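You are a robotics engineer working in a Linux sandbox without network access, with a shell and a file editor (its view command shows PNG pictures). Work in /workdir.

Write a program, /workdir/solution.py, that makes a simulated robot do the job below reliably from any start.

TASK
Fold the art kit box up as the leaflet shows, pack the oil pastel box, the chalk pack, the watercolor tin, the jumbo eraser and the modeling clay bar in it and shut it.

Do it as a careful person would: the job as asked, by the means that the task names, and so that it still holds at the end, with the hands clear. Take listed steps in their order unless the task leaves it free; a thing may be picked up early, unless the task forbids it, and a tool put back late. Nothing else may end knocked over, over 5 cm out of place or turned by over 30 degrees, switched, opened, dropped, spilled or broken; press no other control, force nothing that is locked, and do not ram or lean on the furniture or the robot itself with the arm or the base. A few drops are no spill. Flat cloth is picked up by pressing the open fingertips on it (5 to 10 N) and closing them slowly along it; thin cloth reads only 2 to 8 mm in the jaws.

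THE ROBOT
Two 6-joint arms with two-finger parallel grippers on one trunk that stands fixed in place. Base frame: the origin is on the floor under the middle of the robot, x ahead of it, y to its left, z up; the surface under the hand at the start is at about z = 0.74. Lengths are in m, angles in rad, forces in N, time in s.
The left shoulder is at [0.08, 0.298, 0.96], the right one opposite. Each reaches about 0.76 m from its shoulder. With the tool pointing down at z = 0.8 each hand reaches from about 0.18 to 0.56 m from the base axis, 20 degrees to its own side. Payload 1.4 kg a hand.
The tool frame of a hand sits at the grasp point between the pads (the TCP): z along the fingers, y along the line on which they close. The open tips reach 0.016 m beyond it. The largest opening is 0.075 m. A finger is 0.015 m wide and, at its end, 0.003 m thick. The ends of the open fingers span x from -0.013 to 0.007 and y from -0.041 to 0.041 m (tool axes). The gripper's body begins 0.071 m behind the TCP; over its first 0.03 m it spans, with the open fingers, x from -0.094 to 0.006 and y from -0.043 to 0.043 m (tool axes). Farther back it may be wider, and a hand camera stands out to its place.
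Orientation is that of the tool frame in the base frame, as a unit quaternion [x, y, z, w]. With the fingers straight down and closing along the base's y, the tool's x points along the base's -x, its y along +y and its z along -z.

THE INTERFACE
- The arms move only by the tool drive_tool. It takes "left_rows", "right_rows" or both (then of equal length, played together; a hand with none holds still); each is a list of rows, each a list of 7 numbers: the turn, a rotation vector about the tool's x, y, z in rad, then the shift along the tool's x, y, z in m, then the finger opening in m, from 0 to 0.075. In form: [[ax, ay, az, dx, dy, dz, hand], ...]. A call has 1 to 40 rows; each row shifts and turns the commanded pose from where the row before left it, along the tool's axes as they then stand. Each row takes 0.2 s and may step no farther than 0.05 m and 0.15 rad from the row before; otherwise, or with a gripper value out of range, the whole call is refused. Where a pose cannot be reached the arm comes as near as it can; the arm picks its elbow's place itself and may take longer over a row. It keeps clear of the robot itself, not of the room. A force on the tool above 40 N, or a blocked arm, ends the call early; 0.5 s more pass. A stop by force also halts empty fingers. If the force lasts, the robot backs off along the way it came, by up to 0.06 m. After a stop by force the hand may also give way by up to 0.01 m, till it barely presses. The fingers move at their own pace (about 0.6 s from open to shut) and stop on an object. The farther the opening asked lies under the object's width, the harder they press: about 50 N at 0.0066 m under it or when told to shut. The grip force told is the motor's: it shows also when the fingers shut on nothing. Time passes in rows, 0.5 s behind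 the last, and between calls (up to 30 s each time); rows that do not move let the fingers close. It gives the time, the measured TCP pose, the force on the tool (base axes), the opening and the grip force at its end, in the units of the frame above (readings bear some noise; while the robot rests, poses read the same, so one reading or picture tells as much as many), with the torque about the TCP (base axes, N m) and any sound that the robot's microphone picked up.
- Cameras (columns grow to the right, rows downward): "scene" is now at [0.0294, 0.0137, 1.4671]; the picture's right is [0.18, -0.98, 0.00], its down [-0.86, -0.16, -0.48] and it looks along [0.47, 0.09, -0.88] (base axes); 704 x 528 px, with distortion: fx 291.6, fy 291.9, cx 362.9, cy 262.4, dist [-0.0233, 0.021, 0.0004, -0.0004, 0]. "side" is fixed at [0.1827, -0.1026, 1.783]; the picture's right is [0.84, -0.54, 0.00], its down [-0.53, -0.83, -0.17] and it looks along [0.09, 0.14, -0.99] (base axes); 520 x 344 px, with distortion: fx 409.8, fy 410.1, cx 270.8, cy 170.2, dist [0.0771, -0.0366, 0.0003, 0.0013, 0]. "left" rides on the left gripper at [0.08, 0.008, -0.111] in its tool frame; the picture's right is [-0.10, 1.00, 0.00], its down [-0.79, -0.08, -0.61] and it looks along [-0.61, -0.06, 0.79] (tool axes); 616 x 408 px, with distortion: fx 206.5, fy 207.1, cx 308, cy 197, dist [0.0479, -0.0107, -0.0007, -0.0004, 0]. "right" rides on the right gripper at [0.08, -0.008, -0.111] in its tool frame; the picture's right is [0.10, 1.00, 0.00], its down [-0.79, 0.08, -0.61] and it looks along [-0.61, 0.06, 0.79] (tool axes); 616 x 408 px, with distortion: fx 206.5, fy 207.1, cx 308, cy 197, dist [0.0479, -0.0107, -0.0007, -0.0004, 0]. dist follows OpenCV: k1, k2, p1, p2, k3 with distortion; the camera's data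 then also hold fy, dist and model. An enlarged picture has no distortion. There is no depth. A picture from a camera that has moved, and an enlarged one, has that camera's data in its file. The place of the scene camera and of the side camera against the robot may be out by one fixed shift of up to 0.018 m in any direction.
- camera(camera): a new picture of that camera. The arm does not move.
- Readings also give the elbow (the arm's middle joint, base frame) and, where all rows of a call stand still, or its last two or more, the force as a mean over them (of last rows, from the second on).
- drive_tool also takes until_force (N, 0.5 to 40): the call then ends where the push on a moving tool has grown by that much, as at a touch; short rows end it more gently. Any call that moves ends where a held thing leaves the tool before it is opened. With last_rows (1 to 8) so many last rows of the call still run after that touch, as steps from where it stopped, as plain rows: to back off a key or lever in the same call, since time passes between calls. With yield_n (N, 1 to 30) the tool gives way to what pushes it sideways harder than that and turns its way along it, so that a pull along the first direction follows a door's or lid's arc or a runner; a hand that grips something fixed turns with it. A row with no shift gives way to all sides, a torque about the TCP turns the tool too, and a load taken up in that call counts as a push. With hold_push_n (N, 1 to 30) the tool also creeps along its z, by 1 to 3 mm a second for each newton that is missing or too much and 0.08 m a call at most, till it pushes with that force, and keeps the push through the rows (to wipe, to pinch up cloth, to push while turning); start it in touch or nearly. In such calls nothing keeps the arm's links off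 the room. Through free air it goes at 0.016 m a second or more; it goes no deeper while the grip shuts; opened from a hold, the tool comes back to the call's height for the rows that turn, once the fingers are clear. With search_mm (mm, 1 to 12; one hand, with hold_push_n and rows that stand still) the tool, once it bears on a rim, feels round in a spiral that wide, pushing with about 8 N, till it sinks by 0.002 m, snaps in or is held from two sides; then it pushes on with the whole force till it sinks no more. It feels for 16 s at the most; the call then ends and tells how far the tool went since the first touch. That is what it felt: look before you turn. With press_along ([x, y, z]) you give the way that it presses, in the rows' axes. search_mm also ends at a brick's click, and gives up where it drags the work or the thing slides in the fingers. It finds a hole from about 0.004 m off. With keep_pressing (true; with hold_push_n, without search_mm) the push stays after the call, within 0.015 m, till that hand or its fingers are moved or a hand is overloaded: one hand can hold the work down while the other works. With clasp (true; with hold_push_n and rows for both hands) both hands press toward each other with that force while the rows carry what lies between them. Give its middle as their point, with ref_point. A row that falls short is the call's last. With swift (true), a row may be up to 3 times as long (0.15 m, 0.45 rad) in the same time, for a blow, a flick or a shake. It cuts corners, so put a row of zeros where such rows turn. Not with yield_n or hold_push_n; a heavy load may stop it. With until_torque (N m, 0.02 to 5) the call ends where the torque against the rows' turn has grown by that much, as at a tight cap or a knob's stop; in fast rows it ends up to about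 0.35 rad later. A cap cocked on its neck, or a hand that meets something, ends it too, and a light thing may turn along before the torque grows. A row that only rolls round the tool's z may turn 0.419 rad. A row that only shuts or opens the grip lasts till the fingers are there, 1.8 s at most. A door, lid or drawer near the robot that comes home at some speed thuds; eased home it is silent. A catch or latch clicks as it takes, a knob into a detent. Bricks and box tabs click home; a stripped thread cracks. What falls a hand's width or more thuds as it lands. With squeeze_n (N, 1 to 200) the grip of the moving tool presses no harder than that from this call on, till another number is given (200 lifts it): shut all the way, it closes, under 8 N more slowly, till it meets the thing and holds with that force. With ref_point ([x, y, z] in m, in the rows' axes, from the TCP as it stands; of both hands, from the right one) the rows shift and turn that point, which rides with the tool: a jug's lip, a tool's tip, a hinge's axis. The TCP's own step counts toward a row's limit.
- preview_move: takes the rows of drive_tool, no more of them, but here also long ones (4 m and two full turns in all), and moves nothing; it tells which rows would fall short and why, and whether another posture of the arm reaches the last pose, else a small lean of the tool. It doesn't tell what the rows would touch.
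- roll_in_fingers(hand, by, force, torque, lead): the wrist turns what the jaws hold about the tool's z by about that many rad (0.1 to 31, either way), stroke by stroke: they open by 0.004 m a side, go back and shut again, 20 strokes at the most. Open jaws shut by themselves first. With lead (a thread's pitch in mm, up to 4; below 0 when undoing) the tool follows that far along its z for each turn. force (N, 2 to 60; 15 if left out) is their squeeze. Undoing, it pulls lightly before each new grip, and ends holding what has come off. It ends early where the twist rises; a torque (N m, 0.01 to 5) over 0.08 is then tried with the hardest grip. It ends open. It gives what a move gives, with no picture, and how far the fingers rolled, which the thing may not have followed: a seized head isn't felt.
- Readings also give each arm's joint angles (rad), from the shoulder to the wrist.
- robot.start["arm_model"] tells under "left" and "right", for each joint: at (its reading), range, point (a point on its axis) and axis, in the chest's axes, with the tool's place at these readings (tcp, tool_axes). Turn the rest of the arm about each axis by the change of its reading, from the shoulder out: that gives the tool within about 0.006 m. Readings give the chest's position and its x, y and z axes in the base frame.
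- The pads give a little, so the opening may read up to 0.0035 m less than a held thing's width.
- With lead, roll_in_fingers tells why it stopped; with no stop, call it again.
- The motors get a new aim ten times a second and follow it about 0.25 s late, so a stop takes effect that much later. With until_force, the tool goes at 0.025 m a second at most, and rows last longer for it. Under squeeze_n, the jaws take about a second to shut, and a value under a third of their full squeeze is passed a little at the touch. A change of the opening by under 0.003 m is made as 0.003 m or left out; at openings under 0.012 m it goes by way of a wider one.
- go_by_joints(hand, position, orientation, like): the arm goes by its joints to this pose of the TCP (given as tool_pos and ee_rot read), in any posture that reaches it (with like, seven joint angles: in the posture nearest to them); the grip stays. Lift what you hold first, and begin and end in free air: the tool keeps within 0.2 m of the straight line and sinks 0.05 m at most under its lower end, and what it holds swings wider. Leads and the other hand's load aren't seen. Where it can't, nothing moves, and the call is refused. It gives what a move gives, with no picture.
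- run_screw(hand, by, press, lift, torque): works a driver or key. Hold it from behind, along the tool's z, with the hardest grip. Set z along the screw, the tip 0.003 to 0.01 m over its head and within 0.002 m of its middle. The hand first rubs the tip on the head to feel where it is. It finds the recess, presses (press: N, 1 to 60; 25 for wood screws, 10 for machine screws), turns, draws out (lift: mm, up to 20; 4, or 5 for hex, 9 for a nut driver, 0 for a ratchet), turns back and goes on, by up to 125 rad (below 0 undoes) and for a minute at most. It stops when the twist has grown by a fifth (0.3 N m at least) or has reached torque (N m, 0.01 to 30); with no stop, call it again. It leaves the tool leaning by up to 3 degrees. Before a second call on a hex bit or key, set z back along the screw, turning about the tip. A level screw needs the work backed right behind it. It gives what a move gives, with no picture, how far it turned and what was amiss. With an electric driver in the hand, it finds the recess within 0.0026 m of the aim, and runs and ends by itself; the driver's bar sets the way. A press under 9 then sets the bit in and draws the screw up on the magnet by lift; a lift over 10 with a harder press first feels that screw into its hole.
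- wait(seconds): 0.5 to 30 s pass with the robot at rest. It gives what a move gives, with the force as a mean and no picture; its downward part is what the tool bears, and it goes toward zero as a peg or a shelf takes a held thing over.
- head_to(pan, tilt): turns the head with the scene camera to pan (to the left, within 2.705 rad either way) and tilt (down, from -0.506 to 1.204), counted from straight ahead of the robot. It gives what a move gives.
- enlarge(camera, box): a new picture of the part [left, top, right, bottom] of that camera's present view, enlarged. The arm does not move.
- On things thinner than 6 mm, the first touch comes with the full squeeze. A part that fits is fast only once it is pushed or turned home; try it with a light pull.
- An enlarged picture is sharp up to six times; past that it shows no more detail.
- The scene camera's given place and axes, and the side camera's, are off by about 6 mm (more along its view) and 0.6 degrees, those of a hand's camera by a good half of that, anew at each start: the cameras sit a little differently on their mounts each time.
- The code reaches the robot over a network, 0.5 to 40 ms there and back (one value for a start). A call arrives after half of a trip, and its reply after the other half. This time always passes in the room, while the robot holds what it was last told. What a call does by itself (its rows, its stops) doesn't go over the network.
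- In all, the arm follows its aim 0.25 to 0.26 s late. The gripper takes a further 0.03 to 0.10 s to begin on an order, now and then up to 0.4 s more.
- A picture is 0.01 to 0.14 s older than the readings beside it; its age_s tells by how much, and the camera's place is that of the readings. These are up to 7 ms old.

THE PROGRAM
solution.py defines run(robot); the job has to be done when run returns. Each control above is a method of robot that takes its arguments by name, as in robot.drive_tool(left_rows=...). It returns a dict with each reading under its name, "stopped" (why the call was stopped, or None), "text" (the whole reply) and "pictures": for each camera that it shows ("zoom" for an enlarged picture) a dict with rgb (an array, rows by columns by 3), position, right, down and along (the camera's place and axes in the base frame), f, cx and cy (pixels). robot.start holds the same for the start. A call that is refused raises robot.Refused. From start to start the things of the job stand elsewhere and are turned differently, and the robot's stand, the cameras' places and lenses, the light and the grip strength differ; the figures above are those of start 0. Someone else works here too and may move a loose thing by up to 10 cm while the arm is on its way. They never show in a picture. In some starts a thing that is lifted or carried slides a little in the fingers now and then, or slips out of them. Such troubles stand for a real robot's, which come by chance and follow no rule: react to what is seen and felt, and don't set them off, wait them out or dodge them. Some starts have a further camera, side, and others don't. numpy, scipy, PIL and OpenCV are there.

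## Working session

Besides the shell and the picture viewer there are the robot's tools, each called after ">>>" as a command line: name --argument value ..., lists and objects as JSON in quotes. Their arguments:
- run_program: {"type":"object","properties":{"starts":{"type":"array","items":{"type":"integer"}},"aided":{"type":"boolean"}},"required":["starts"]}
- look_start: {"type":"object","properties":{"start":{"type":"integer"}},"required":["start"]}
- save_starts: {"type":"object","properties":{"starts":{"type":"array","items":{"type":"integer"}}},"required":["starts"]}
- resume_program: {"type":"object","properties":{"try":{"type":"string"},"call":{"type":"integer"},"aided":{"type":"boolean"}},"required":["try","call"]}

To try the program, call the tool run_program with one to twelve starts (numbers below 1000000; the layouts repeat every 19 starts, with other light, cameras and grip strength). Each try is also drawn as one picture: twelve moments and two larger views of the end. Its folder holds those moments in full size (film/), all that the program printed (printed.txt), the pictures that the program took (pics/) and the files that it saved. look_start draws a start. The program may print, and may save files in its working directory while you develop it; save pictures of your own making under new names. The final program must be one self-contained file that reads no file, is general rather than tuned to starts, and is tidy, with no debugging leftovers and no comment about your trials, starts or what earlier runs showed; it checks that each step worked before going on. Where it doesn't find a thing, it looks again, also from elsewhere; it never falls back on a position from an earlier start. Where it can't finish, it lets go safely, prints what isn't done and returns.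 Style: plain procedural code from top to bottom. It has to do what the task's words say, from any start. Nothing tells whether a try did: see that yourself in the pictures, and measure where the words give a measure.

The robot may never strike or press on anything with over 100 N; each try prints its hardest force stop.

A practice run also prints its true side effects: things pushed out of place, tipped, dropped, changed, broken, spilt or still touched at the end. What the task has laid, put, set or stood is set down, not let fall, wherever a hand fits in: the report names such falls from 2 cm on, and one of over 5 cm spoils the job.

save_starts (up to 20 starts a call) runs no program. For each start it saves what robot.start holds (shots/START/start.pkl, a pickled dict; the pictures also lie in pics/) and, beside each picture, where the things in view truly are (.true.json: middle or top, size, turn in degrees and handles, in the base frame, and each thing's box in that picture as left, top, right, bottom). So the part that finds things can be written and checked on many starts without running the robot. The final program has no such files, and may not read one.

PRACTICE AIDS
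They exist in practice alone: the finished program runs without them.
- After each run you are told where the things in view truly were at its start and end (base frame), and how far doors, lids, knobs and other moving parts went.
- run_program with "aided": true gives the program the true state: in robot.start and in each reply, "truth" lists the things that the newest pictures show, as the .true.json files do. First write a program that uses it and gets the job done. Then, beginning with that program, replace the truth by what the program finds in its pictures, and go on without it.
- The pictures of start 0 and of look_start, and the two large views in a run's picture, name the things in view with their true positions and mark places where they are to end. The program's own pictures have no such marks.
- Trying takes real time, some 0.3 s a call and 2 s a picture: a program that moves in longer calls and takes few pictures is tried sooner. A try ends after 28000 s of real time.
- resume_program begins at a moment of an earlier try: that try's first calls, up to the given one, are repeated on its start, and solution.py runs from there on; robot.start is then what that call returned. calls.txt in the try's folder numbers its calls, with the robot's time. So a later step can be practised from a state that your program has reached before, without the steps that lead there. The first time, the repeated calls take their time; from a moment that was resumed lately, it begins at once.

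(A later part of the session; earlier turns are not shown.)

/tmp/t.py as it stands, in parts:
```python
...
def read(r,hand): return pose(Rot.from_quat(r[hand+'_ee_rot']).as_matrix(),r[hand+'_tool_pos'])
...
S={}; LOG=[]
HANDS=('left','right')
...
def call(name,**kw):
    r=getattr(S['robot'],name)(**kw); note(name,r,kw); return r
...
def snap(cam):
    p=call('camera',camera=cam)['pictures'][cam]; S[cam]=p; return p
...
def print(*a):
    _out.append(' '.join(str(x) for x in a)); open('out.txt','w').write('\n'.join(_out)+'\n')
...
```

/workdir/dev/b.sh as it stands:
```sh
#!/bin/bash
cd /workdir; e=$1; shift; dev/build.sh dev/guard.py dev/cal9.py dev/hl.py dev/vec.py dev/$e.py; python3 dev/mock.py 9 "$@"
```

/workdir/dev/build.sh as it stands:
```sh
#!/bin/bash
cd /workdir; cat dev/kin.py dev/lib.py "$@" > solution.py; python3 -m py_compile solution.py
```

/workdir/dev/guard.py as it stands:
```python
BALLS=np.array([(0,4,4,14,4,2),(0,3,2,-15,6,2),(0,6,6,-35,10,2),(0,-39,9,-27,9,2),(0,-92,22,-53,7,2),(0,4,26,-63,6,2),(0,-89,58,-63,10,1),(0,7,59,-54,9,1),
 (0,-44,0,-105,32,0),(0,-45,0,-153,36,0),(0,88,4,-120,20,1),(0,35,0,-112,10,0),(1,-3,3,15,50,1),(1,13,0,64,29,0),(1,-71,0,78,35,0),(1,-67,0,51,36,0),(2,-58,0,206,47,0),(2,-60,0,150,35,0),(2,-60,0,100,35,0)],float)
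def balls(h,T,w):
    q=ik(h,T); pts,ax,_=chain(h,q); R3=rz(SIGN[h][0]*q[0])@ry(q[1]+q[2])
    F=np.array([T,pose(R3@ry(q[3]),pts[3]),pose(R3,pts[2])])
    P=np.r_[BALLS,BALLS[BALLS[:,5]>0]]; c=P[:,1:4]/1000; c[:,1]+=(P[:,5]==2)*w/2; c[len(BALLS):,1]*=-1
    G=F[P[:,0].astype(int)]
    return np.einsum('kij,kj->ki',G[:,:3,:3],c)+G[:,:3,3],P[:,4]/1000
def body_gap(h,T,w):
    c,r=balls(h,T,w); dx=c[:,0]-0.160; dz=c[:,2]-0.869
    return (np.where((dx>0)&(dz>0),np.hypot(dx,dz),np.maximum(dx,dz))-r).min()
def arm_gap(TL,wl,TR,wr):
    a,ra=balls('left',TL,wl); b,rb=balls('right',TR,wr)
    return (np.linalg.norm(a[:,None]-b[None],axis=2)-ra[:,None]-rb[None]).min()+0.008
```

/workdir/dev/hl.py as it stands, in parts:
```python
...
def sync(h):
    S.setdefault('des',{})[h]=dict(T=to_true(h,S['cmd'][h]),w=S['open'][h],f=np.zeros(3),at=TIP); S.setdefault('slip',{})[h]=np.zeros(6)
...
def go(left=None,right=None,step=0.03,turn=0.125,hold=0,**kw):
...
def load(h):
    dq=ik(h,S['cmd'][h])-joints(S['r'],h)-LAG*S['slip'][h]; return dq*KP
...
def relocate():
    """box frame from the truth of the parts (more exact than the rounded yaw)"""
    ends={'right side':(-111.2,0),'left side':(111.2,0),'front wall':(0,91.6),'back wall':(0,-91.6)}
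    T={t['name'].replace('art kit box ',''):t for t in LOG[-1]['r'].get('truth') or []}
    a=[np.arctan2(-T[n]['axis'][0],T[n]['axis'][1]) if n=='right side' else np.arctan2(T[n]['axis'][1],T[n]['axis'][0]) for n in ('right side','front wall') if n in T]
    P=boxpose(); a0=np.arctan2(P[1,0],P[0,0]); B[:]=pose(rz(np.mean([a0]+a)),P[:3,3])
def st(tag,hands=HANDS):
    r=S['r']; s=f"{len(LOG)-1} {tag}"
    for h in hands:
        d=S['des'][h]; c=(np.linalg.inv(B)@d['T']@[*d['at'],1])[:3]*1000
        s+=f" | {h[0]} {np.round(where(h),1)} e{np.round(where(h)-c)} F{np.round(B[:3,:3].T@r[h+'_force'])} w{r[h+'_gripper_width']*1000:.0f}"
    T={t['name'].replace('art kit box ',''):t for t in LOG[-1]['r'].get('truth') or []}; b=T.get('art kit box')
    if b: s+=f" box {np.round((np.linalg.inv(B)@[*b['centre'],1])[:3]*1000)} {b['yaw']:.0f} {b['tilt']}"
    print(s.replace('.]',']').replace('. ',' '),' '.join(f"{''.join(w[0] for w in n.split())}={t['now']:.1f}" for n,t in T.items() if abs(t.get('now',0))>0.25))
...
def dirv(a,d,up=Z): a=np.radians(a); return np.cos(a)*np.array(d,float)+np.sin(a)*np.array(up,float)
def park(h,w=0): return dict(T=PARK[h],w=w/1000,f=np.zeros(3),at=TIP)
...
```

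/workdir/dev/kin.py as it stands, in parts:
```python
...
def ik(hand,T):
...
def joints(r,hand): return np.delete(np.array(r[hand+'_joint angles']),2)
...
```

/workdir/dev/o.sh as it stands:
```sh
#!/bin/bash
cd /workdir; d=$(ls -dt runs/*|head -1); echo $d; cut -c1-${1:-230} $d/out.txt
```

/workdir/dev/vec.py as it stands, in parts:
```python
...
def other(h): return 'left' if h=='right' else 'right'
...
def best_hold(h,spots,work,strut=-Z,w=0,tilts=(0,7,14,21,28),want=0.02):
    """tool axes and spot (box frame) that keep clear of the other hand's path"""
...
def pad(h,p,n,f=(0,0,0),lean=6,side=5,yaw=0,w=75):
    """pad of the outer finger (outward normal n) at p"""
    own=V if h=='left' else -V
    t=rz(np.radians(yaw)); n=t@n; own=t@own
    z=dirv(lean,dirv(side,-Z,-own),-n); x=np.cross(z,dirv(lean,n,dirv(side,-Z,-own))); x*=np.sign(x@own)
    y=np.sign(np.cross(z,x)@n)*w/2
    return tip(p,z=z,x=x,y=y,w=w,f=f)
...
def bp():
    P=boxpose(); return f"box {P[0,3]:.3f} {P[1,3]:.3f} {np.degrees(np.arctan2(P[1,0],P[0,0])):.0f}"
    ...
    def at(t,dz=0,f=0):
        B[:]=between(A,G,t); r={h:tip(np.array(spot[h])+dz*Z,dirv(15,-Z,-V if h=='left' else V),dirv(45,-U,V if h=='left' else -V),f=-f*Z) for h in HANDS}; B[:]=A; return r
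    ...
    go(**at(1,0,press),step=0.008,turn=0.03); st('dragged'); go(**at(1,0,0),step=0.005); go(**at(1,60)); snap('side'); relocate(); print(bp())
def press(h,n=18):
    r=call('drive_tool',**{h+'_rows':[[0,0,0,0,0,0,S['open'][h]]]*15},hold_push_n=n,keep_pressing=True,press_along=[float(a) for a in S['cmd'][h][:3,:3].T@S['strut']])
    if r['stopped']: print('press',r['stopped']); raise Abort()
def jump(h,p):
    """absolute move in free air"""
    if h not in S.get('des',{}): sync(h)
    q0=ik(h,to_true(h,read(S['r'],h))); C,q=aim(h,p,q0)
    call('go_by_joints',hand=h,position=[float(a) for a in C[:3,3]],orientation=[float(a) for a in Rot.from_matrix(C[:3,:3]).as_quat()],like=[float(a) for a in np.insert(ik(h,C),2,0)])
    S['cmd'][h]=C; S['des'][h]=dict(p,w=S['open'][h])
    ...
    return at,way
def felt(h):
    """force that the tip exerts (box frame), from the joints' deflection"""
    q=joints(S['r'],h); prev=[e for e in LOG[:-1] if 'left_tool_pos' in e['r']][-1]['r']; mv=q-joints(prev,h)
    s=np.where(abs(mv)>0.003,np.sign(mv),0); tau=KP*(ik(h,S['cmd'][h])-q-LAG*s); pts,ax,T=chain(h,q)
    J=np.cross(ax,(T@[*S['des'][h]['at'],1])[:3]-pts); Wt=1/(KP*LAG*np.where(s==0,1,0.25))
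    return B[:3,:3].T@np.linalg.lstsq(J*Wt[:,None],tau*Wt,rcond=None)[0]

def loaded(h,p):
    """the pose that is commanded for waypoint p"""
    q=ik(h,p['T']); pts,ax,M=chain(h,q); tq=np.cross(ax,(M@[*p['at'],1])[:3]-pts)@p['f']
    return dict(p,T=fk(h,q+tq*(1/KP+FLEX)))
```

```bash
cd /workdir; dev/o.sh
```

```text
runs/030_start9
hold left (-80, 0, 3) tilt 14 [-0.12 -0.21 -0.97] [0.5  0.87 0.  ] gap 0.017 margin 0.32 lever 0.0
unpress [-72.8 -41.7   6.6]
10 hold | l [-78.5  -3.7   7 ] e[ 2 -4  4] F[ 3 -5 21] w0 | r [143.9 -48.8  68.3] e[-1 -1 -4] F[ 5  2 -0] w75 box [0 0 1] 173 0 ls=66.4
0 71.8 r 40.8 ang 65 [-0.2  0.   0.1] M 0.011 [-1.5  1.2 -0.2] box 0.411 -0.138 -7
1 78.6 r 40.4 ang 75 [-1.  -0.3  0.8] M 0.048 [-0.8  0.6  1.2] box 0.411 -0.138 -7
2 87.5 r 39.9 ang 88 [-0.9 -0.3  0.2] M 0.037 [-0.8  0.8  1.9] box 0.411 -0.138 -7
3 101.2 r 40.3 ang 104 [-2.3 -0.5  0.7] M 0.082 [-0.3  0.6  3.1] box 0.411 -0.138 -7
3.5 113.0 r 41.2 ang 116 [-2.7 -0.2 -0.8] M 0.115 [-0.4  1.5  3.3] box 0.411 -0.138 -7
4 123.0 r 41.9 ang 126 [-3.2 -0.1 -1.2] M 0.139 [-0.1  1.5  3.9] box 0.411 -0.138 -7
4.5 134.5 r 42.7 ang 137 [-3.1 -0.  -2.3] M 0.162 [-0.1  2.   3.6] box 0.411 -0.138 -7
5 135.6 r 42.8 ang 139 [-3.2  0.2 -4.8] M 0.246 [0.8 2.2 3.5] box 0.411 -0.138 -7
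5.5 136.2 r 42.9 ang 139 [-3.9  0.6 -4.2] M 0.246 [1.2 1.8 4.4] box 0.411 -0.138 -7
5.5 136.2 r 42.9 ang 140 [-3.5  0.4 -4.1] M 0.232 [1.2 1.9 4.2] box 0.411 -0.138 -7
6 136.8 r 43.1 ang 140 [-3.9  0.4 -4.3] M 0.248 [1.4 2.  4.7] box 0.411 -0.138 -7
6.5 137.3 r 43.2 ang 141 [-4.1  0.6 -3.6] M 0.233 [1.7 2.1 5. ] box 0.411 -0.138 -7
7 137.5 r 43.2 ang 141 [-4.5  0.5 -5.5] M 0.307 [1.8 2.3 5.4] box 0.411 -0.138 -7
8 138.7 r 43.6 ang 143 [-5.3  0.6 -3.1] M 0.247 [2.3 2.2 6.4] box 0.411 -0.138 -7
10 140.7 r 44.1 ang 145 [-6.5  0.6 -4.6] M 0.331 [2.9 2.8 7.8] box 0.411 -0.138 -7
PREVIEW 28 right hand would fall short: row 1 (row 1: the arm would meet the other arm; short by 0.005 m and 0.017 rad; no clear posture reaches the last pose from here; it does with the tool turned by [-0.14, 0.209, 0.087] rad ab
```

```bash
cd /workdir
python3 - <<'EOF'
s=open('dev/vec.py').read()
s=s[:s.index("L=52.6")]+s[s.index("def felt(h)"):]
s=s.replace("def press(h","def press_old(h")
open('dev/vec.py','w').write(s)
EOF
cat > dev/steps.py <<'EOF'
L=52.6; ZT={'left':0,'right':-3.5}
def look():
    snap('side'); relocate()
def put(h,H,n=18):
    go(**{h:H(8)}); go(**{h:H(-1+ZT[h])},step=0.0025); go(**{h:H(ZT[h],-n*Z)})
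def both(h,a,b=None,**k):
    return go(**{h:a},**({other(h):b} if b is not None else {}),**k)
def fold_side(h,n,v,name):
    g=other(h); zt=ZT[h]; at=lambda d,z: n*(111.2+d)+v*V+(z+zt)*Z
    R=lambda p,f=(0,0,0),w=75,yaw=-12: pad(h,p,n,f=f,side=8,yaw=yaw,w=w)
    edge=lambda th,k=1: R(at(0,0)+L*dirv(th,n),k*(-10.5*dirv(th,n)+min(1+th/3.5,5.5)*dirv(th+90,n)))
    stroke=[R(at(L-2,4),-2*n,yaw=0),R(at(L-2,6),-5*n,yaw=0),R(at(40,22),-5*n+Z,yaw=0),R(at(20,28),-5*n,60,0),R(at(0,28),-5*n,30,0),R(at(-24,26),-4.5*n-2.5*Z,20,0)]
    H=best_hold(g,[(-n[0]*u,v*k,3) for u in (20,50,80) for k in (0.5,0,-0.4)],[loaded(h,p) for p in [edge(0),edge(40)]+stroke])
    both(h,R(at(L+8,70)),H(70)); both(h,R(at(L+8,12)),H(12)); put(g,H,20); both(h,R(at(L+8,-1.5)),step=0.003)
    both(h,[R(at(L+3,-1),-2*Z),R(at(L,-1),-2*Z-10*n)],[H(ZT[g],-20*Z),H(ZT[g],-20*Z+3*n)]); st('push')
    both(h,[edge(t) for t in (6,12,18,24,30,36,42)]); st('lift')
    both(h,[edge(30,0.5),edge(20,0),R(at(L+8,14)),R(at(L+8,4),yaw=0)],[H(ZT[g],-20*Z+1.5*n),H(ZT[g],-18*Z)]); st('off')
    both(h,stroke[:3]); st('45'); both(h,stroke[3:]); st('135')
    both(h,[R(at(-10,30),-2*n,20,0),R(at(12,32),w=45,yaw=0),R(at(28,40),w=45,yaw=0),R(at(28,80),w=45,yaw=0)]); both(g,[H(ZT[g]),H(70)]); st('end'); look(); print(bp())
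def start(resumed=True):
    call('head_to',pan=-0.2,tilt=1.15); snap('side'); relocate()
    for h in HANDS:
        sync(h)
        if resumed: jump(h,S['des'][h])
EOF
cat > dev/f1.py <<'EOF'
def main():
    start(False)
    go(park('left',0),park('right',75)); look()
    fold_side('right',U,-50,'left side')
    go(park('left',75),park('right',0))
    fold_side('left',-U,50,'right side')
    go(park('left',0),park('right',0)); snap('scene'); st('done')
EOF
sed -i 's#dev/vec.py dev/$e.py#dev/vec.py dev/steps.py dev/$e.py#' dev/b.sh; dev/b.sh f1 | grep -v '^[0-9]'
```

```text
hold left (np.float64(-80.0), 20.0, 3) tilt 14 [-0.12 -0.21 -0.97] [0.5  0.87 0.  ] gap 0.024 margin 0.46 lever 0.0
hold right (np.float64(80.0), 0, 3) tilt 14 [ 0.12  0.21 -0.97] [-0.5  -0.87  0.  ] gap 0.021 margin 0.57 lever 0.0
call 21 {'left BODY': np.float64(0.001)}
call 25 {'left BODY': np.float64(0.001)}
call 28 {'left BODY': np.float64(0.004)}
mock ok 35 calls 54 s
```

```bash
cd /workdir; sed -i 's/def fold_side(h,n,v,name):/def fold_side(h,n,v,name,Y=-12):/; s/w=75,yaw=-12: pad/w=75,yaw=Y: pad/' dev/steps.py; sed -i "s/-U,50,'right side')/-U,60,'right side',-5)/" dev/f1.py; dev/b.sh f1 | grep -v '^[0-9]'
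```

```text
hold left (np.float64(-80.0), 20.0, 3) tilt 14 [-0.12 -0.21 -0.97] [0.5  0.87 0.  ] gap 0.024 margin 0.46 lever 0.0
hold right (np.float64(80.0), 0, 3) tilt 14 [ 0.12  0.21 -0.97] [-0.5  -0.87  0.  ] gap 0.022 margin 0.57 lever 0.0
mock ok 35 calls 53 s
```

>>> run_program --starts '[9]' --aided true

```text
start 9: the program ran to its end; ended at 22 s after 26 calls; force stops 1, the hardest at 40 N; side effects: art box is still touched; picture: runs/031_start9/film.png
truly, at the start (base frame, m): art kit box middle [0.394, -0.123, 0.741], turned 172.0 degrees; oil pastel box middle [0.494, 0.243, 0.754], turned -76.0 degrees; art kit box inside top [0.394, -0.125, 0.743], turned 172.0 degrees; chalk pack middle [0.416, 0.239, 0.755], turned -80.0 degrees; watercolor tin middle [0.347, 0.213, 0.753], turned -76.0 degrees; jumbo eraser middle [0.281, 0.212, 0.754], turned -80.0 degrees; modeling clay bar middle [0.227, 0.188, 0.755], turned -76.0 degrees; art kit box right side middle [0.257, -0.105, 0.741], turned to 0.0 degrees (shut 90.0, open 0.0); art kit box right front ear middle [0.273, 0.012, 0.741], turned to -0.0 degrees (shut 90.0, open 0.0); art kit box front wall middle [0.41, -0.006, 0.741], turned to -0.0 degrees (shut 90.0, open 0.0); art kit box wall top middle [0.414, 0.024, 0.741], turned to -0.0 degrees (shut 90.0, open 0.0); supplies mat middle [0.366, 0.223, 0.742], turned -78.0 degrees; art kit box right back ear middle [0.242, -0.221, 0.741], turned to 0.0 degrees (shut 90.0, open 0.0); art kit box inner wall middle [0.418, 0.053, 0.741], turned to -0.0 degrees (shut 90.0, open 0.0); art kit box back wall middle [0.378, -0.24, 0.741], turned to -0.0 degrees (shut 90.0, open 0.0); art kit box left front ear middle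 [0.546, -0.025, 0.741], turned to -0.0 degrees (shut 90.0, open 0.0)
truly, at the end (base frame, m): art kit box middle [0.386, -0.125, 0.741], turned 170.0 degrees; oil pastel box middle [0.494, 0.243, 0.754], turned -76.0 degrees; art kit box inside top [0.385, -0.126, 0.743], turned 170.0 degrees; chalk pack middle [0.416, 0.239, 0.755], turned -80.0 degrees; watercolor tin middle [0.347, 0.213, 0.753], turned -76.0 degrees; jumbo eraser middle [0.281, 0.212, 0.754], turned -80.0 degrees; modeling clay bar middle [0.227, 0.188, 0.755], turned -76.0 degrees; art kit box right side middle [0.25, -0.1, 0.742], turned to 0.2 degrees (shut 90.0, open 0.0); art kit box left side middle [0.522, -0.15, 0.741], turned to 0.0 degrees (shut 90.0, open 0.0); art kit box left back ear middle [0.5, -0.265, 0.742], turned to 0.1 degrees (shut 90.0, open 0.0); art kit box back wall middle [0.364, -0.241, 0.741], turned to 0.0 degrees (shut 90.0, open 0.0); art kit box right front ear middle [0.271, 0.016, 0.742], turned to 0.0 degrees (shut 90.0, open 0.0); art kit box front wall middle [0.407, -0.008, 0.742], turned to 0.2 degrees (shut 90.0, open 0.0); art kit box wall top middle [0.413, 0.021, 0.742], turned to -0.0 degrees (shut 90.0, open 0.0); art kit box right back ear middle [0.229, -0.215, 0.742], turned to 0.2 degrees (shut 90.0, open 0.0); art kit box inner wall middle [0.418, 0.05, 0.742], turned to -0.0 degrees (shut 90.0, open 0.0)
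truly, parts that move: art kit box right side turns from 90 (shut) to 0 (open) degrees: 0 at the start, 0 to 0.2 on the way, 0.2 at the end; art kit box right front ear turns from 90 (shut) to 0 (open) degrees: -0 at the start, -0 to -0 on the way, 0 at the end; art kit box front wall turns from 90 (shut) to 0 (open) degrees: -0 at the start, -0 to 0.2 on the way, 0.2 at the end; art kit box wall top turns from 90 (shut) to 0 (open) degrees: -0 at the start, -0 to -0 on the way, -0 at the end; art kit box right back ear turns from 90 (shut) to 0 (open) degrees: 0 at the start, 0 to 0.2 on the way, 0.2 at the end; art kit box inner wall turns from 90 (shut) to 0 (open) degrees: -0 at the start, -0 to -0 on the way, -0 at the end; art kit box back wall turns from 90 (shut) to 0 (open) degrees: -0 at the start, -0 to -0 on the way, 0 at the end; art kit box left front ear turns from 90 (shut) to 0 (open) degrees: -0 at the start, -0 to -0 on the way, 0 at the end
```

```bash
cd /workdir; dev/o.sh
```

```text
runs/031_start9
hold left (np.float64(-80.0), 20.0, 3) tilt 14 [-0.12 -0.21 -0.97] [0.5  0.87 0.  ] gap 0.024 margin 0.46 lever 0.0
11 push | l [-80.4  20.6   7 ] e[-0  1  4] F[ 0 -2 23] w0 | r [166  -48   -1.3] e[2 2 3] F[18  2  1] w75 box [0 0 1] 172 0 
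   ! stopped in row 3 (left hand): the force on the tool passed its limit at 40 N (the readings are from after the stop); the commanded pose is now the measured one ['stopped in row 3 (left hand): the force on the tool passed its 
12 lift | l [-86.3  24.1   6.2] e[-0  0  0] F[-1  2  2] w0 | r [128.5 -48.1   3.5] e[ 0 -0 -0] F[ 0 -0  1] w75 box [-8 -2  1] 170 0 ls=0.9
13 off | l [-82.3  19.7   6.5] e[-2 -0  4] F[-4  1 23] w0 | r [160.7 -50.1  -4 ] e[-11  -0  -5] F[-5 -1  0] w75 box [-8 -3  1] 170 0 
14 45 | l [-82.4  19.8   6.6] e[-2 -0  4] F[-3  2 23] w0 | r [ 99  -55.1   9.5] e[-52  -5  -9] F[ 5  3 -1] w75 box [-8 -3  1] 170 0 
PREVIEW 15 right hand would fall short: row 3 (row 3: the arm would meet the other arm; short by 0.009 m and 0.0 rad; no clear posture reaches the last pose from here; it does with the tool turned by [-0.14, 0.209, 0.087] rad abou
```

```bash
cd /workdir; python3 - <<'EOF'
s=open('dev/steps.py').read()
a=s.index("def fold_side"); b=s.index("def start")
s=s[:a]+'''def fold_side(h,n,v1,v2,Y=-12):
    g=other(h); zt=ZT[h]; at=lambda d,z,v=v1: n*(111.2+d)+v*V+(z+zt)*Z
    R=lambda p,f=(0,0,0): pad(h,p,n,f=f,side=8,yaw=Y)
    Q=lambda d,z,f=(0,0,0),w=75: pad(h,at(d,z,v2),n,f=f,side=20,lean=4,w=w)
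    edge=lambda th,k=1: R(at(0,0)+L*dirv(th,n),k*(-10.5*dirv(th,n)+min(1+th/3.5,5.5)*dirv(th+90,n)))
    stroke=[Q(L-2,5,-2*n),Q(L-2,6,-5*n),Q(40,22,-5*n+Z),Q(20,28,-5*n,60),Q(0,28,-5*n,30),Q(-24,26,-4.5*n-2.5*Z,20)]
    H=best_hold(g,[(-n[0]*u,-np.sign(v2)*k,3) for u in (0,15,30) for k in (0,20,40)],[loaded(h,p) for p in [edge(0),edge(40)]+stroke])
    both(h,R(at(L+8,70)),H(70)); both(h,R(at(L+8,12)),H(12)); put(g,H,20); both(h,R(at(L+8,-1.5)),step=0.003)
    both(h,[R(at(L+3,-1),-2*Z),R(at(L,-1),-2*Z-10*n)],[H(ZT[g],-20*Z),H(ZT[g],-20*Z+3*n)]); st('push')
    both(h,[edge(t) for t in (6,12,18,24,30,36,42)]); st('lift')
    both(h,[edge(30,0.5),edge(20,0),R(at(L+8,14)),Q(L+8,10),Q(L+8,5)],[H(ZT[g],-20*Z+1.5*n),H(ZT[g],-18*Z)]); st('off')
    both(h,stroke[:3]); st('45'); both(h,stroke[3:]); st('135')
    both(h,[Q(-10,30,-2*n,20),Q(12,32,w=45),Q(28,40,w=45),Q(28,80,w=45)]); both(g,[H(ZT[g]),H(70)]); st('end'); look(); print(bp())
'''+s[b:]
open('dev/steps.py','w').write(s)
EOF
sed -i "s/U,-50,'left side')/U,-25,-60)/; s/-U,60,'right side',-5)/-U,25,60,-5)/" dev/f1.py; dev/b.sh f1 | grep -v '^[0-9]'
```

```text
hold left (np.float64(-30.0), np.int64(40), 3) tilt 14 [-0.12 -0.21 -0.97] [0.5  0.87 0.  ] gap 0.008 margin 0.36 lever 0.0
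hold right (np.float64(30.0), np.int64(-40), 3) tilt 7 [ 0.06  0.11 -0.99] [-0.77 -0.64  0.  ] gap 0.016 margin 0.66 lever 0.025
call 11 {'ARMS': np.float64(-0.006)}
call 12 {'ARMS': np.float64(-0.014)}
call 13 {'ARMS': np.float64(-0.005)}
call 14 {'ARMS': np.float64(-0.005)}
call 15 {'ARMS': np.float64(-0.028)}
call 16 {'ARMS': np.float64(-0.008)}
call 21 {'left BODY': np.float64(0.005)}
call 25 {'left BODY': np.float64(0.005)}
call 27 {'ARMS': np.float64(0.004)}
mock ok 35 calls 54 s
```

```bash
cd /workdir; python3 - <<'EOF'
import pickle,glob,sys
sys.path.insert(0,'dev')
from kin import *
np.set_printoptions(precision=3,suppress=True,linewidth=200)
for f in sorted(glob.glob('runs/*/log.pkl')):
    log=pickle.load(open(f,'rb'))
    for i,e in enumerate(log):
        s=e['r'].get('stopped')
        if s and 'block' in s:
            print(f,i,s[:260]); 
            for k,v in e['kw'].items(): print(k,np.array(v))
            for h in ('left','right'): print(h,e['cmd'][h][:3,3],read(e['r'],h)[:3,3],read(log[i-1]['r'],h)[:3,3] if 'left_tool_pos' in log[i-1]['r'] else '',log[i-1]['cmd'][h][:3,3],e['r'][h+'_force'],np.degrees(ik(h,e['cmd'][h])-joints(e['r'],h)))
EOF
```

```text
runs/018_start9/log.pkl 62 stopped in row 3 (left hand): the arm was blocked (hand on something outside); the commanded pose is now the measured one
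left_rows [[ 0.064  0.073 -0.048  0.03  -0.029  0.005  0.   ]
 [ 0.064  0.073 -0.048  0.031 -0.027  0.009  0.   ]
 [ 0.064  0.073 -0.048  0.031 -0.025  0.013  0.   ]]
left [ 0.398 -0.083  0.656] [ 0.465 -0.157  0.762] [ 0.458 -0.15   0.761] [ 0.453 -0.147  0.75 ] [0.5, -0.5, 0.5] [ 0.024  6.815  3.338 12.591  2.259  1.074]
right [ 0.266 -0.13   0.856] [ 0.268 -0.128  0.859] [ 0.268 -0.128  0.859] [ 0.266 -0.13   0.856] [-0.1, 0.1, 0.0] [ 0.242  0.505  0.422 -0.108  0.417  0.105]
```

```bash
cd /workdir; ls; ls dev; wc -l dev/*.py
```

```text
__pycache__
dev
pics
runs
shots
solution.py
start0
armfit.py
b.sh
build.sh
bundle.py
cal9.py
e1.py
e10.py
e11.py
e12.py
e2.py
e3.py
e4.py
e5.py
e6.py
e7.py
e8.py
e9.py
f1.py
fitcam.py
guard.npy
guard.py
guardfit.py
hl.py
kin.py
kp.py
kpfit.py
lib.py
mock.py
o.sh
steps.py
top.py
tq.py
vec.py
viz.py
   30 dev/armfit.py
   44 dev/bundle.py
   10 dev/cal9.py
   20 dev/e1.py
   23 dev/e10.py
   11 dev/e11.py
   20 dev/e12.py
   21 dev/e2.py
   19 dev/e3.py
   23 dev/e4.py
   15 dev/e5.py
   28 dev/e6.py
   31 dev/e7.py
   27 dev/e8.py
   20 dev/e9.py
    7 dev/f1.py
   89 dev/fitcam.py
   14 dev/guard.py
   55 dev/guardfit.py
   62 dev/hl.py
   41 dev/kin.py
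   11 dev/kp.py
   28 dev/kpfit.py
   80 dev/lib.py
   43 dev/mock.py
   25 dev/steps.py
    6 dev/top.py
   12 dev/tq.py
   87 dev/vec.py
   25 dev/viz.py
  927 total
```

```bash
cd /workdir/dev; cat kin.py lib.py guard.py cal9.py
```

```text
import numpy as np
from scipy.spatial.transform import Rotation as Rot
SIGN={'right':np.array([1,1,1,1,1,1.]),'left':np.array([-1,1,1,1,-1,-1.])}
BASE={'right':np.array([0.06,-0.3,0.96]),'left':np.array([0.06,0.3,0.96])}
LO=np.array([-2.583,-1.536,0.035,-1.536,0.035,-2.059]); HI=np.array([3.019,2.059,3.054,1.536,3.107,2.059])
def rx(a): c,s=np.cos(a),np.sin(a); return np.array([[1,0,0],[0,c,-s],[0,s,c]])
def ry(a): c,s=np.cos(a),np.sin(a); return np.array([[c,0,s],[0,1,0],[-s,0,c]])
def rz(a): c,s=np.cos(a),np.sin(a); return np.array([[c,-s,0],[s,c,0],[0,0,1]])
def pose(R,p):
    T=np.eye(4); T[:3,:3]=R; T[:3,3]=p; return T
def chain(hand,q):
    """joint points, joint axes, tool pose"""
    s=SIGN[hand]
    R1=rz(s[0]*q[0]); sh=BASE[hand]+R1@[0.02,0,0]
    R2=R1@ry(q[1]); el=sh+R2@[0,0,0.264]
    R3=R2@ry(q[2]); wr=el+R3@[-0.06,0,0.245]
    R4=R3@ry(q[3]); w=wr+R4@[0,0,0.074]
    R5=R4@rx(s[4]*(q[4]-np.pi/2)); R6=R5@rz(s[5]*q[5])
    tcp=w+R6@[0.044,0,0.1663]
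    pts=np.array([BASE[hand],sh,el,wr,w,w]); ax=np.array([[0,0,s[0]],R1[:,1],R1[:,1],R1[:,1],s[4]*R4[:,0],s[5]*R5[:,2]])
    return pts,ax,pose(R6,tcp)
def fk(hand,q): return chain(hand,q)[2]
def ik(hand,T):
    s=SIGN[hand]; R=T[:3,:3]; w=T[:3,3]-R@[0.044,0,0.1663]-BASE[hand]
    a1=np.arctan2(w[1],w[0]); M=rz(-a1)@R
    a5=-np.arcsin(np.clip(M[1,2],-1,1)); pit=np.arctan2(M[0,2],M[2,2])%(2*np.pi); a6=np.arctan2(M[1,0],M[1,1])
    r=np.hypot(w[0],w[1])-0.02-0.074*np.sin(pit); z=w[2]-0.074*np.cos(pit)
    L1=0.264; L2=np.hypot(0.245,0.06); off=np.arctan2(0.06,0.245)
    c=(r*r+z*z-L1*L1-L2*L2)/(2*L1*L2)
    if abs(c)>1: return None
    b=np.arccos(c); q2=np.arctan2(r,z)-np.arctan2(L2*np.sin(b),L1+L2*np.cos(b)); q3=b+off
    return np.array([s[0]*a1,q2,q3,pit-q2-q3,s[4]*a5+np.pi/2,s[5]*a6])
def margin(hand,T):
    q=ik(hand,T)
    if q is None: return -1.
    return min((q-LO).min(),(HI-q).min(),q[2]-0.24-0.15)
def joints(r,hand): return np.delete(np.array(r[hand+'_joint angles']),2)
def read(r,hand): return pose(Rot.from_quat(r[hand+'_ee_rot']).as_matrix(),r[hand+'_tool_pos'])
def tool(p,z,x):
    z=np.array(z,float); z/=np.linalg.norm(z); x=np.array(x,float); x=x-z*(x@z); x/=np.linalg.norm(x)
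    return pose(np.column_stack([x,np.cross(z,x),z]),p)
import pickle, time
np.set_printoptions(precision=4,suppress=True,linewidth=200)
S={}; LOG=[]
HANDS=('left','right')
def begin(robot):
    S['robot']=robot; S['r']=robot.start; S['cmd']={h:read(robot.start,h) for h in HANDS}
    S['open']={h:min(0.075,robot.start[h+'_gripper_width']) for h in HANDS}; S['truth']={}; note('start',robot.start,{})
def note(name,r,kw):
    if 'left_tool_pos' in r: S['r']=r
    for t in r.get('truth') or []: S['truth'][t['name'].replace('art kit box ','')]=t
    LOG.append(dict(name=name,kw=kw,cmd={h:S['cmd'][h].copy() for h in HANDS},r={k:v for k,v in r.items() if k!='pictures'}))
def save():
    pickle.dump(LOG,open('log.pkl','wb'))
def call(name,**kw):
    r=getattr(S['robot'],name)(**kw); note(name,r,kw); return r
def between(A,B,t):
    return pose(A[:3,:3]@Rot.from_rotvec(t*Rot.from_matrix(A[:3,:3].T@B[:3,:3]).as_rotvec()).as_matrix(),A[:3,3]+t*(B[:3,3]-A[:3,3]))
def gap(A,B): return np.linalg.norm(A[:3,3]-B[:3,3]), Rot.from_matrix(A[:3,:3].T@B[:3,:3]).magnitude()
def drive(left=None,right=None,step=0.03,turn=0.13,hold=0,**kw):
    """left/right: lists of (pose, opening)"""
    paths={h:p for h,p in (('left',left),('right',right)) if p is not None}
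    n=max(len(p) for p in paths.values()); cur={h:(S['cmd'][h],S['open'][h]) for h in paths}; seq=[]
    for i in range(n):
        tgt={h:p[min(i,len(p)-1)] for h,p in paths.items()}
        k=max(1,max(int(np.ceil(max(gap(cur[h][0],tgt[h][0])[0]/step,gap(cur[h][0],tgt[h][0])[1]/turn))) for h in paths))
        for j in range(1,k+1): seq.append({h:(between(cur[h][0],tgt[h][0],j/k),tgt[h][1]) for h in paths})
        cur=tgt
    seq+= [seq[-1]]*hold
    for a in range(0,len(seq),40):
        rows={h:[] for h in paths}
        for s in seq[a:a+40]:
            for h in paths:
                D=np.linalg.inv(S['cmd'][h])@s[h][0]; S['open'][h]=float(np.clip(s[h][1],0,0.075))
                rows[h].append([float(x) for x in [*Rot.from_matrix(D[:3,:3]).as_rotvec(),*D[:3,3],S['open'][h]]]); S['cmd'][h]=s[h][0]
        t=S['robot'].preview_move(**{h+'_rows':v for h,v in rows.items()})['text']
        if 'fall short' in t: print('PREVIEW',len(LOG),t[:300]); raise Abort()
        r=call('drive_tool',**{h+'_rows':v for h,v in rows.items()},**kw)
        odd=[l for l in r['text'].split('\n') if not any(l.startswith(x) for x in ('time','left_','right_','chest','head pan','left joints allow','right joints allow','stops so far'))]
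        odd=[l for l in odd if l]
        if odd or r['stopped']: print('   !',r['stopped'],odd)
        if r['stopped'] or any('out of reach' in l for l in odd):
            for h in (HANDS if r['stopped'] and 'limit' in r['stopped'] else paths): S['cmd'][h]=read(r,h)
            break
    return r
def show(tag,hands=HANDS):
    r=S['r']
    for h in hands:
        M=read(r,h); C=S['cmd'][h]
        print(f"{len(LOG)-1} t={r['time']} {tag} {h[0]} p={M[:3,3]} err={np.round((M[:3,3]-C[:3,3])*1000,1)} rot={np.round(np.degrees(Rot.from_matrix(M[:3,:3]@C[:3,:3].T).as_rotvec()),1)} F={r[h+'_force']} w={r[h+'_gripper_width']}")
def project(p,P):
    d=np.asarray(P,float)-p['position']
    z=d@p['along']; x=d@p['right']/z; y=d@p['down']/z
    if p.get('dist') is not None:
        k1,k2,p1,p2,k3=p['dist']; r2=x*x+y*y; s=1+k1*r2+k2*r2*r2+k3*r2**3
        x,y=x*s+2*p1*x*y+p2*(r2+2*x*x), y*s+p1*(r2+2*y*y)+2*p2*x*y
    return np.stack([p['cx']+p['f']*x,p['cy']+p.get('fy',p['f'])*y],-1)
def snap(cam):
    p=call('camera',camera=cam)['pictures'][cam]; S[cam]=p; return p
def zoom(cam,P,half):
    p=S.get(cam) or snap(cam); u,v=project(p,P); w=half*p['f']/((np.array(P)-p['position'])@p['along']); H,W=p['rgb'].shape[:2]; h=w*H/W
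    u=np.clip(u,w,W-w); v=np.clip(v,h,H-h)
    return call('enlarge',camera=cam,box=[int(u-w),int(v-h),int(u+w),int(v+h)])['pictures']['zoom']
def angles(tag=''):
    r=S['r']; T={t['name'].replace('art kit box ',''):t for t in LOG[-1]['r'].get('truth') or []}
    b=T.get('art kit box',{})
    print(len(LOG)-1,tag,b.get('centre'),b.get('yaw'),b.get('tilt'),{''.join(w[0] for w in n.split()):t['now'] for n,t in T.items() if 'now' in t})
_out=[]
def print(*a):
    _out.append(' '.join(str(x) for x in a)); open('out.txt','w').write('\n'.join(_out)+'\n')
def boxframe():
    t=S['truth']['art kit box']; a=np.radians(t['yaw']-180)
    return pose(rz(a),[t['centre'][0],t['centre'][1],0.740])
PARK={'left':tool([0.28,0.40,0.97],[0,0,-1],[-1,0,0]),'right':tool([0.27,-0.52,0.97],[0,0,-1],[-0.8,0.6,0])}

class Abort(Exception): pass
def run(robot):
    begin(robot)
    try: main()
    except Abort: pass
    save()
BALLS=np.array([(0,4,4,14,4,2),(0,3,2,-15,6,2),(0,6,6,-35,10,2),(0,-39,9,-27,9,2),(0,-92,22,-53,7,2),(0,4,26,-63,6,2),(0,-89,58,-63,10,1),(0,7,59,-54,9,1),
 (0,-44,0,-105,32,0),(0,-45,0,-153,36,0),(0,88,4,-120,20,1),(0,35,0,-112,10,0),(1,-3,3,15,50,1),(1,13,0,64,29,0),(1,-71,0,78,35,0),(1,-67,0,51,36,0),(2,-58,0,206,47,0),(2,-60,0,150,35,0),(2,-60,0,100,35,0)],float)
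def balls(h,T,w):
    q=ik(h,T); pts,ax,_=chain(h,q); R3=rz(SIGN[h][0]*q[0])@ry(q[1]+q[2])
    F=np.array([T,pose(R3@ry(q[3]),pts[3]),pose(R3,pts[2])])
    P=np.r_[BALLS,BALLS[BALLS[:,5]>0]]; c=P[:,1:4]/1000; c[:,1]+=(P[:,5]==2)*w/2; c[len(BALLS):,1]*=-1
    G=F[P[:,0].astype(int)]
    return np.einsum('kij,kj->ki',G[:,:3,:3],c)+G[:,:3,3],P[:,4]/1000
def body_gap(h,T,w):
    c,r=balls(h,T,w); dx=c[:,0]-0.160; dz=c[:,2]-0.869
    return (np.where((dx>0)&(dz>0),np.hypot(dx,dz),np.maximum(dx,dz))-r).min()
def arm_gap(TL,wl,TR,wr):
    a,ra=balls('left',TL,wl); b,rb=balls('right',TR,wr)
    return (np.linalg.norm(a[:,None]-b[None],axis=2)-ra[:,None]-rb[None]).min()+0.008
CAL={'right':dict(off=np.radians([0.84,-1.54,0.95,-2.16,1.28,0.8]),comp=np.radians([0,0.11,0.13,0.47,0,0]),he=pose(Rot.from_rotvec(np.radians([0.31,-0.28,0.02])).as_matrix(),[-0.00259,-0.00261,-0.0026])),
     'left':dict(off=np.radians([-0.6,-1.26,0.94,-1.12,-0.98,0.21]),comp=np.radians([0,0.09,0.08,0.59,0,0]),he=pose(Rot.from_rotvec(np.radians([-0.06,0.01,-0.03])).as_matrix(),[0.00118,0.00061,-0.00255]))}
def grav(h,q):
    pts,ax,T=chain(h,q)
    ms=[(1.24,(pts[1]+pts[2])/2,2),(0.85,(pts[2]+pts[3])/2,3),(0.46,(pts[3]+pts[4])/2,4),(0.35,pts[4],5),(0.65,(T@[-0.044,0,-0.09,1])[:3],6)]
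    return np.array([sum(m*np.cross(c-pts[j],[0,0,-9.81])@ax[j] for m,c,k in ms if j<k) for j in range(6)])
def to_true(h,T):
    q=ik(h,T); return fk(h,q+CAL[h]['off']+CAL[h]['comp']*grav(h,q))
def to_cmd(h,T):
    q=ik(h,T); return fk(h,q-CAL[h]['off']-CAL[h]['comp']*grav(h,q))
```

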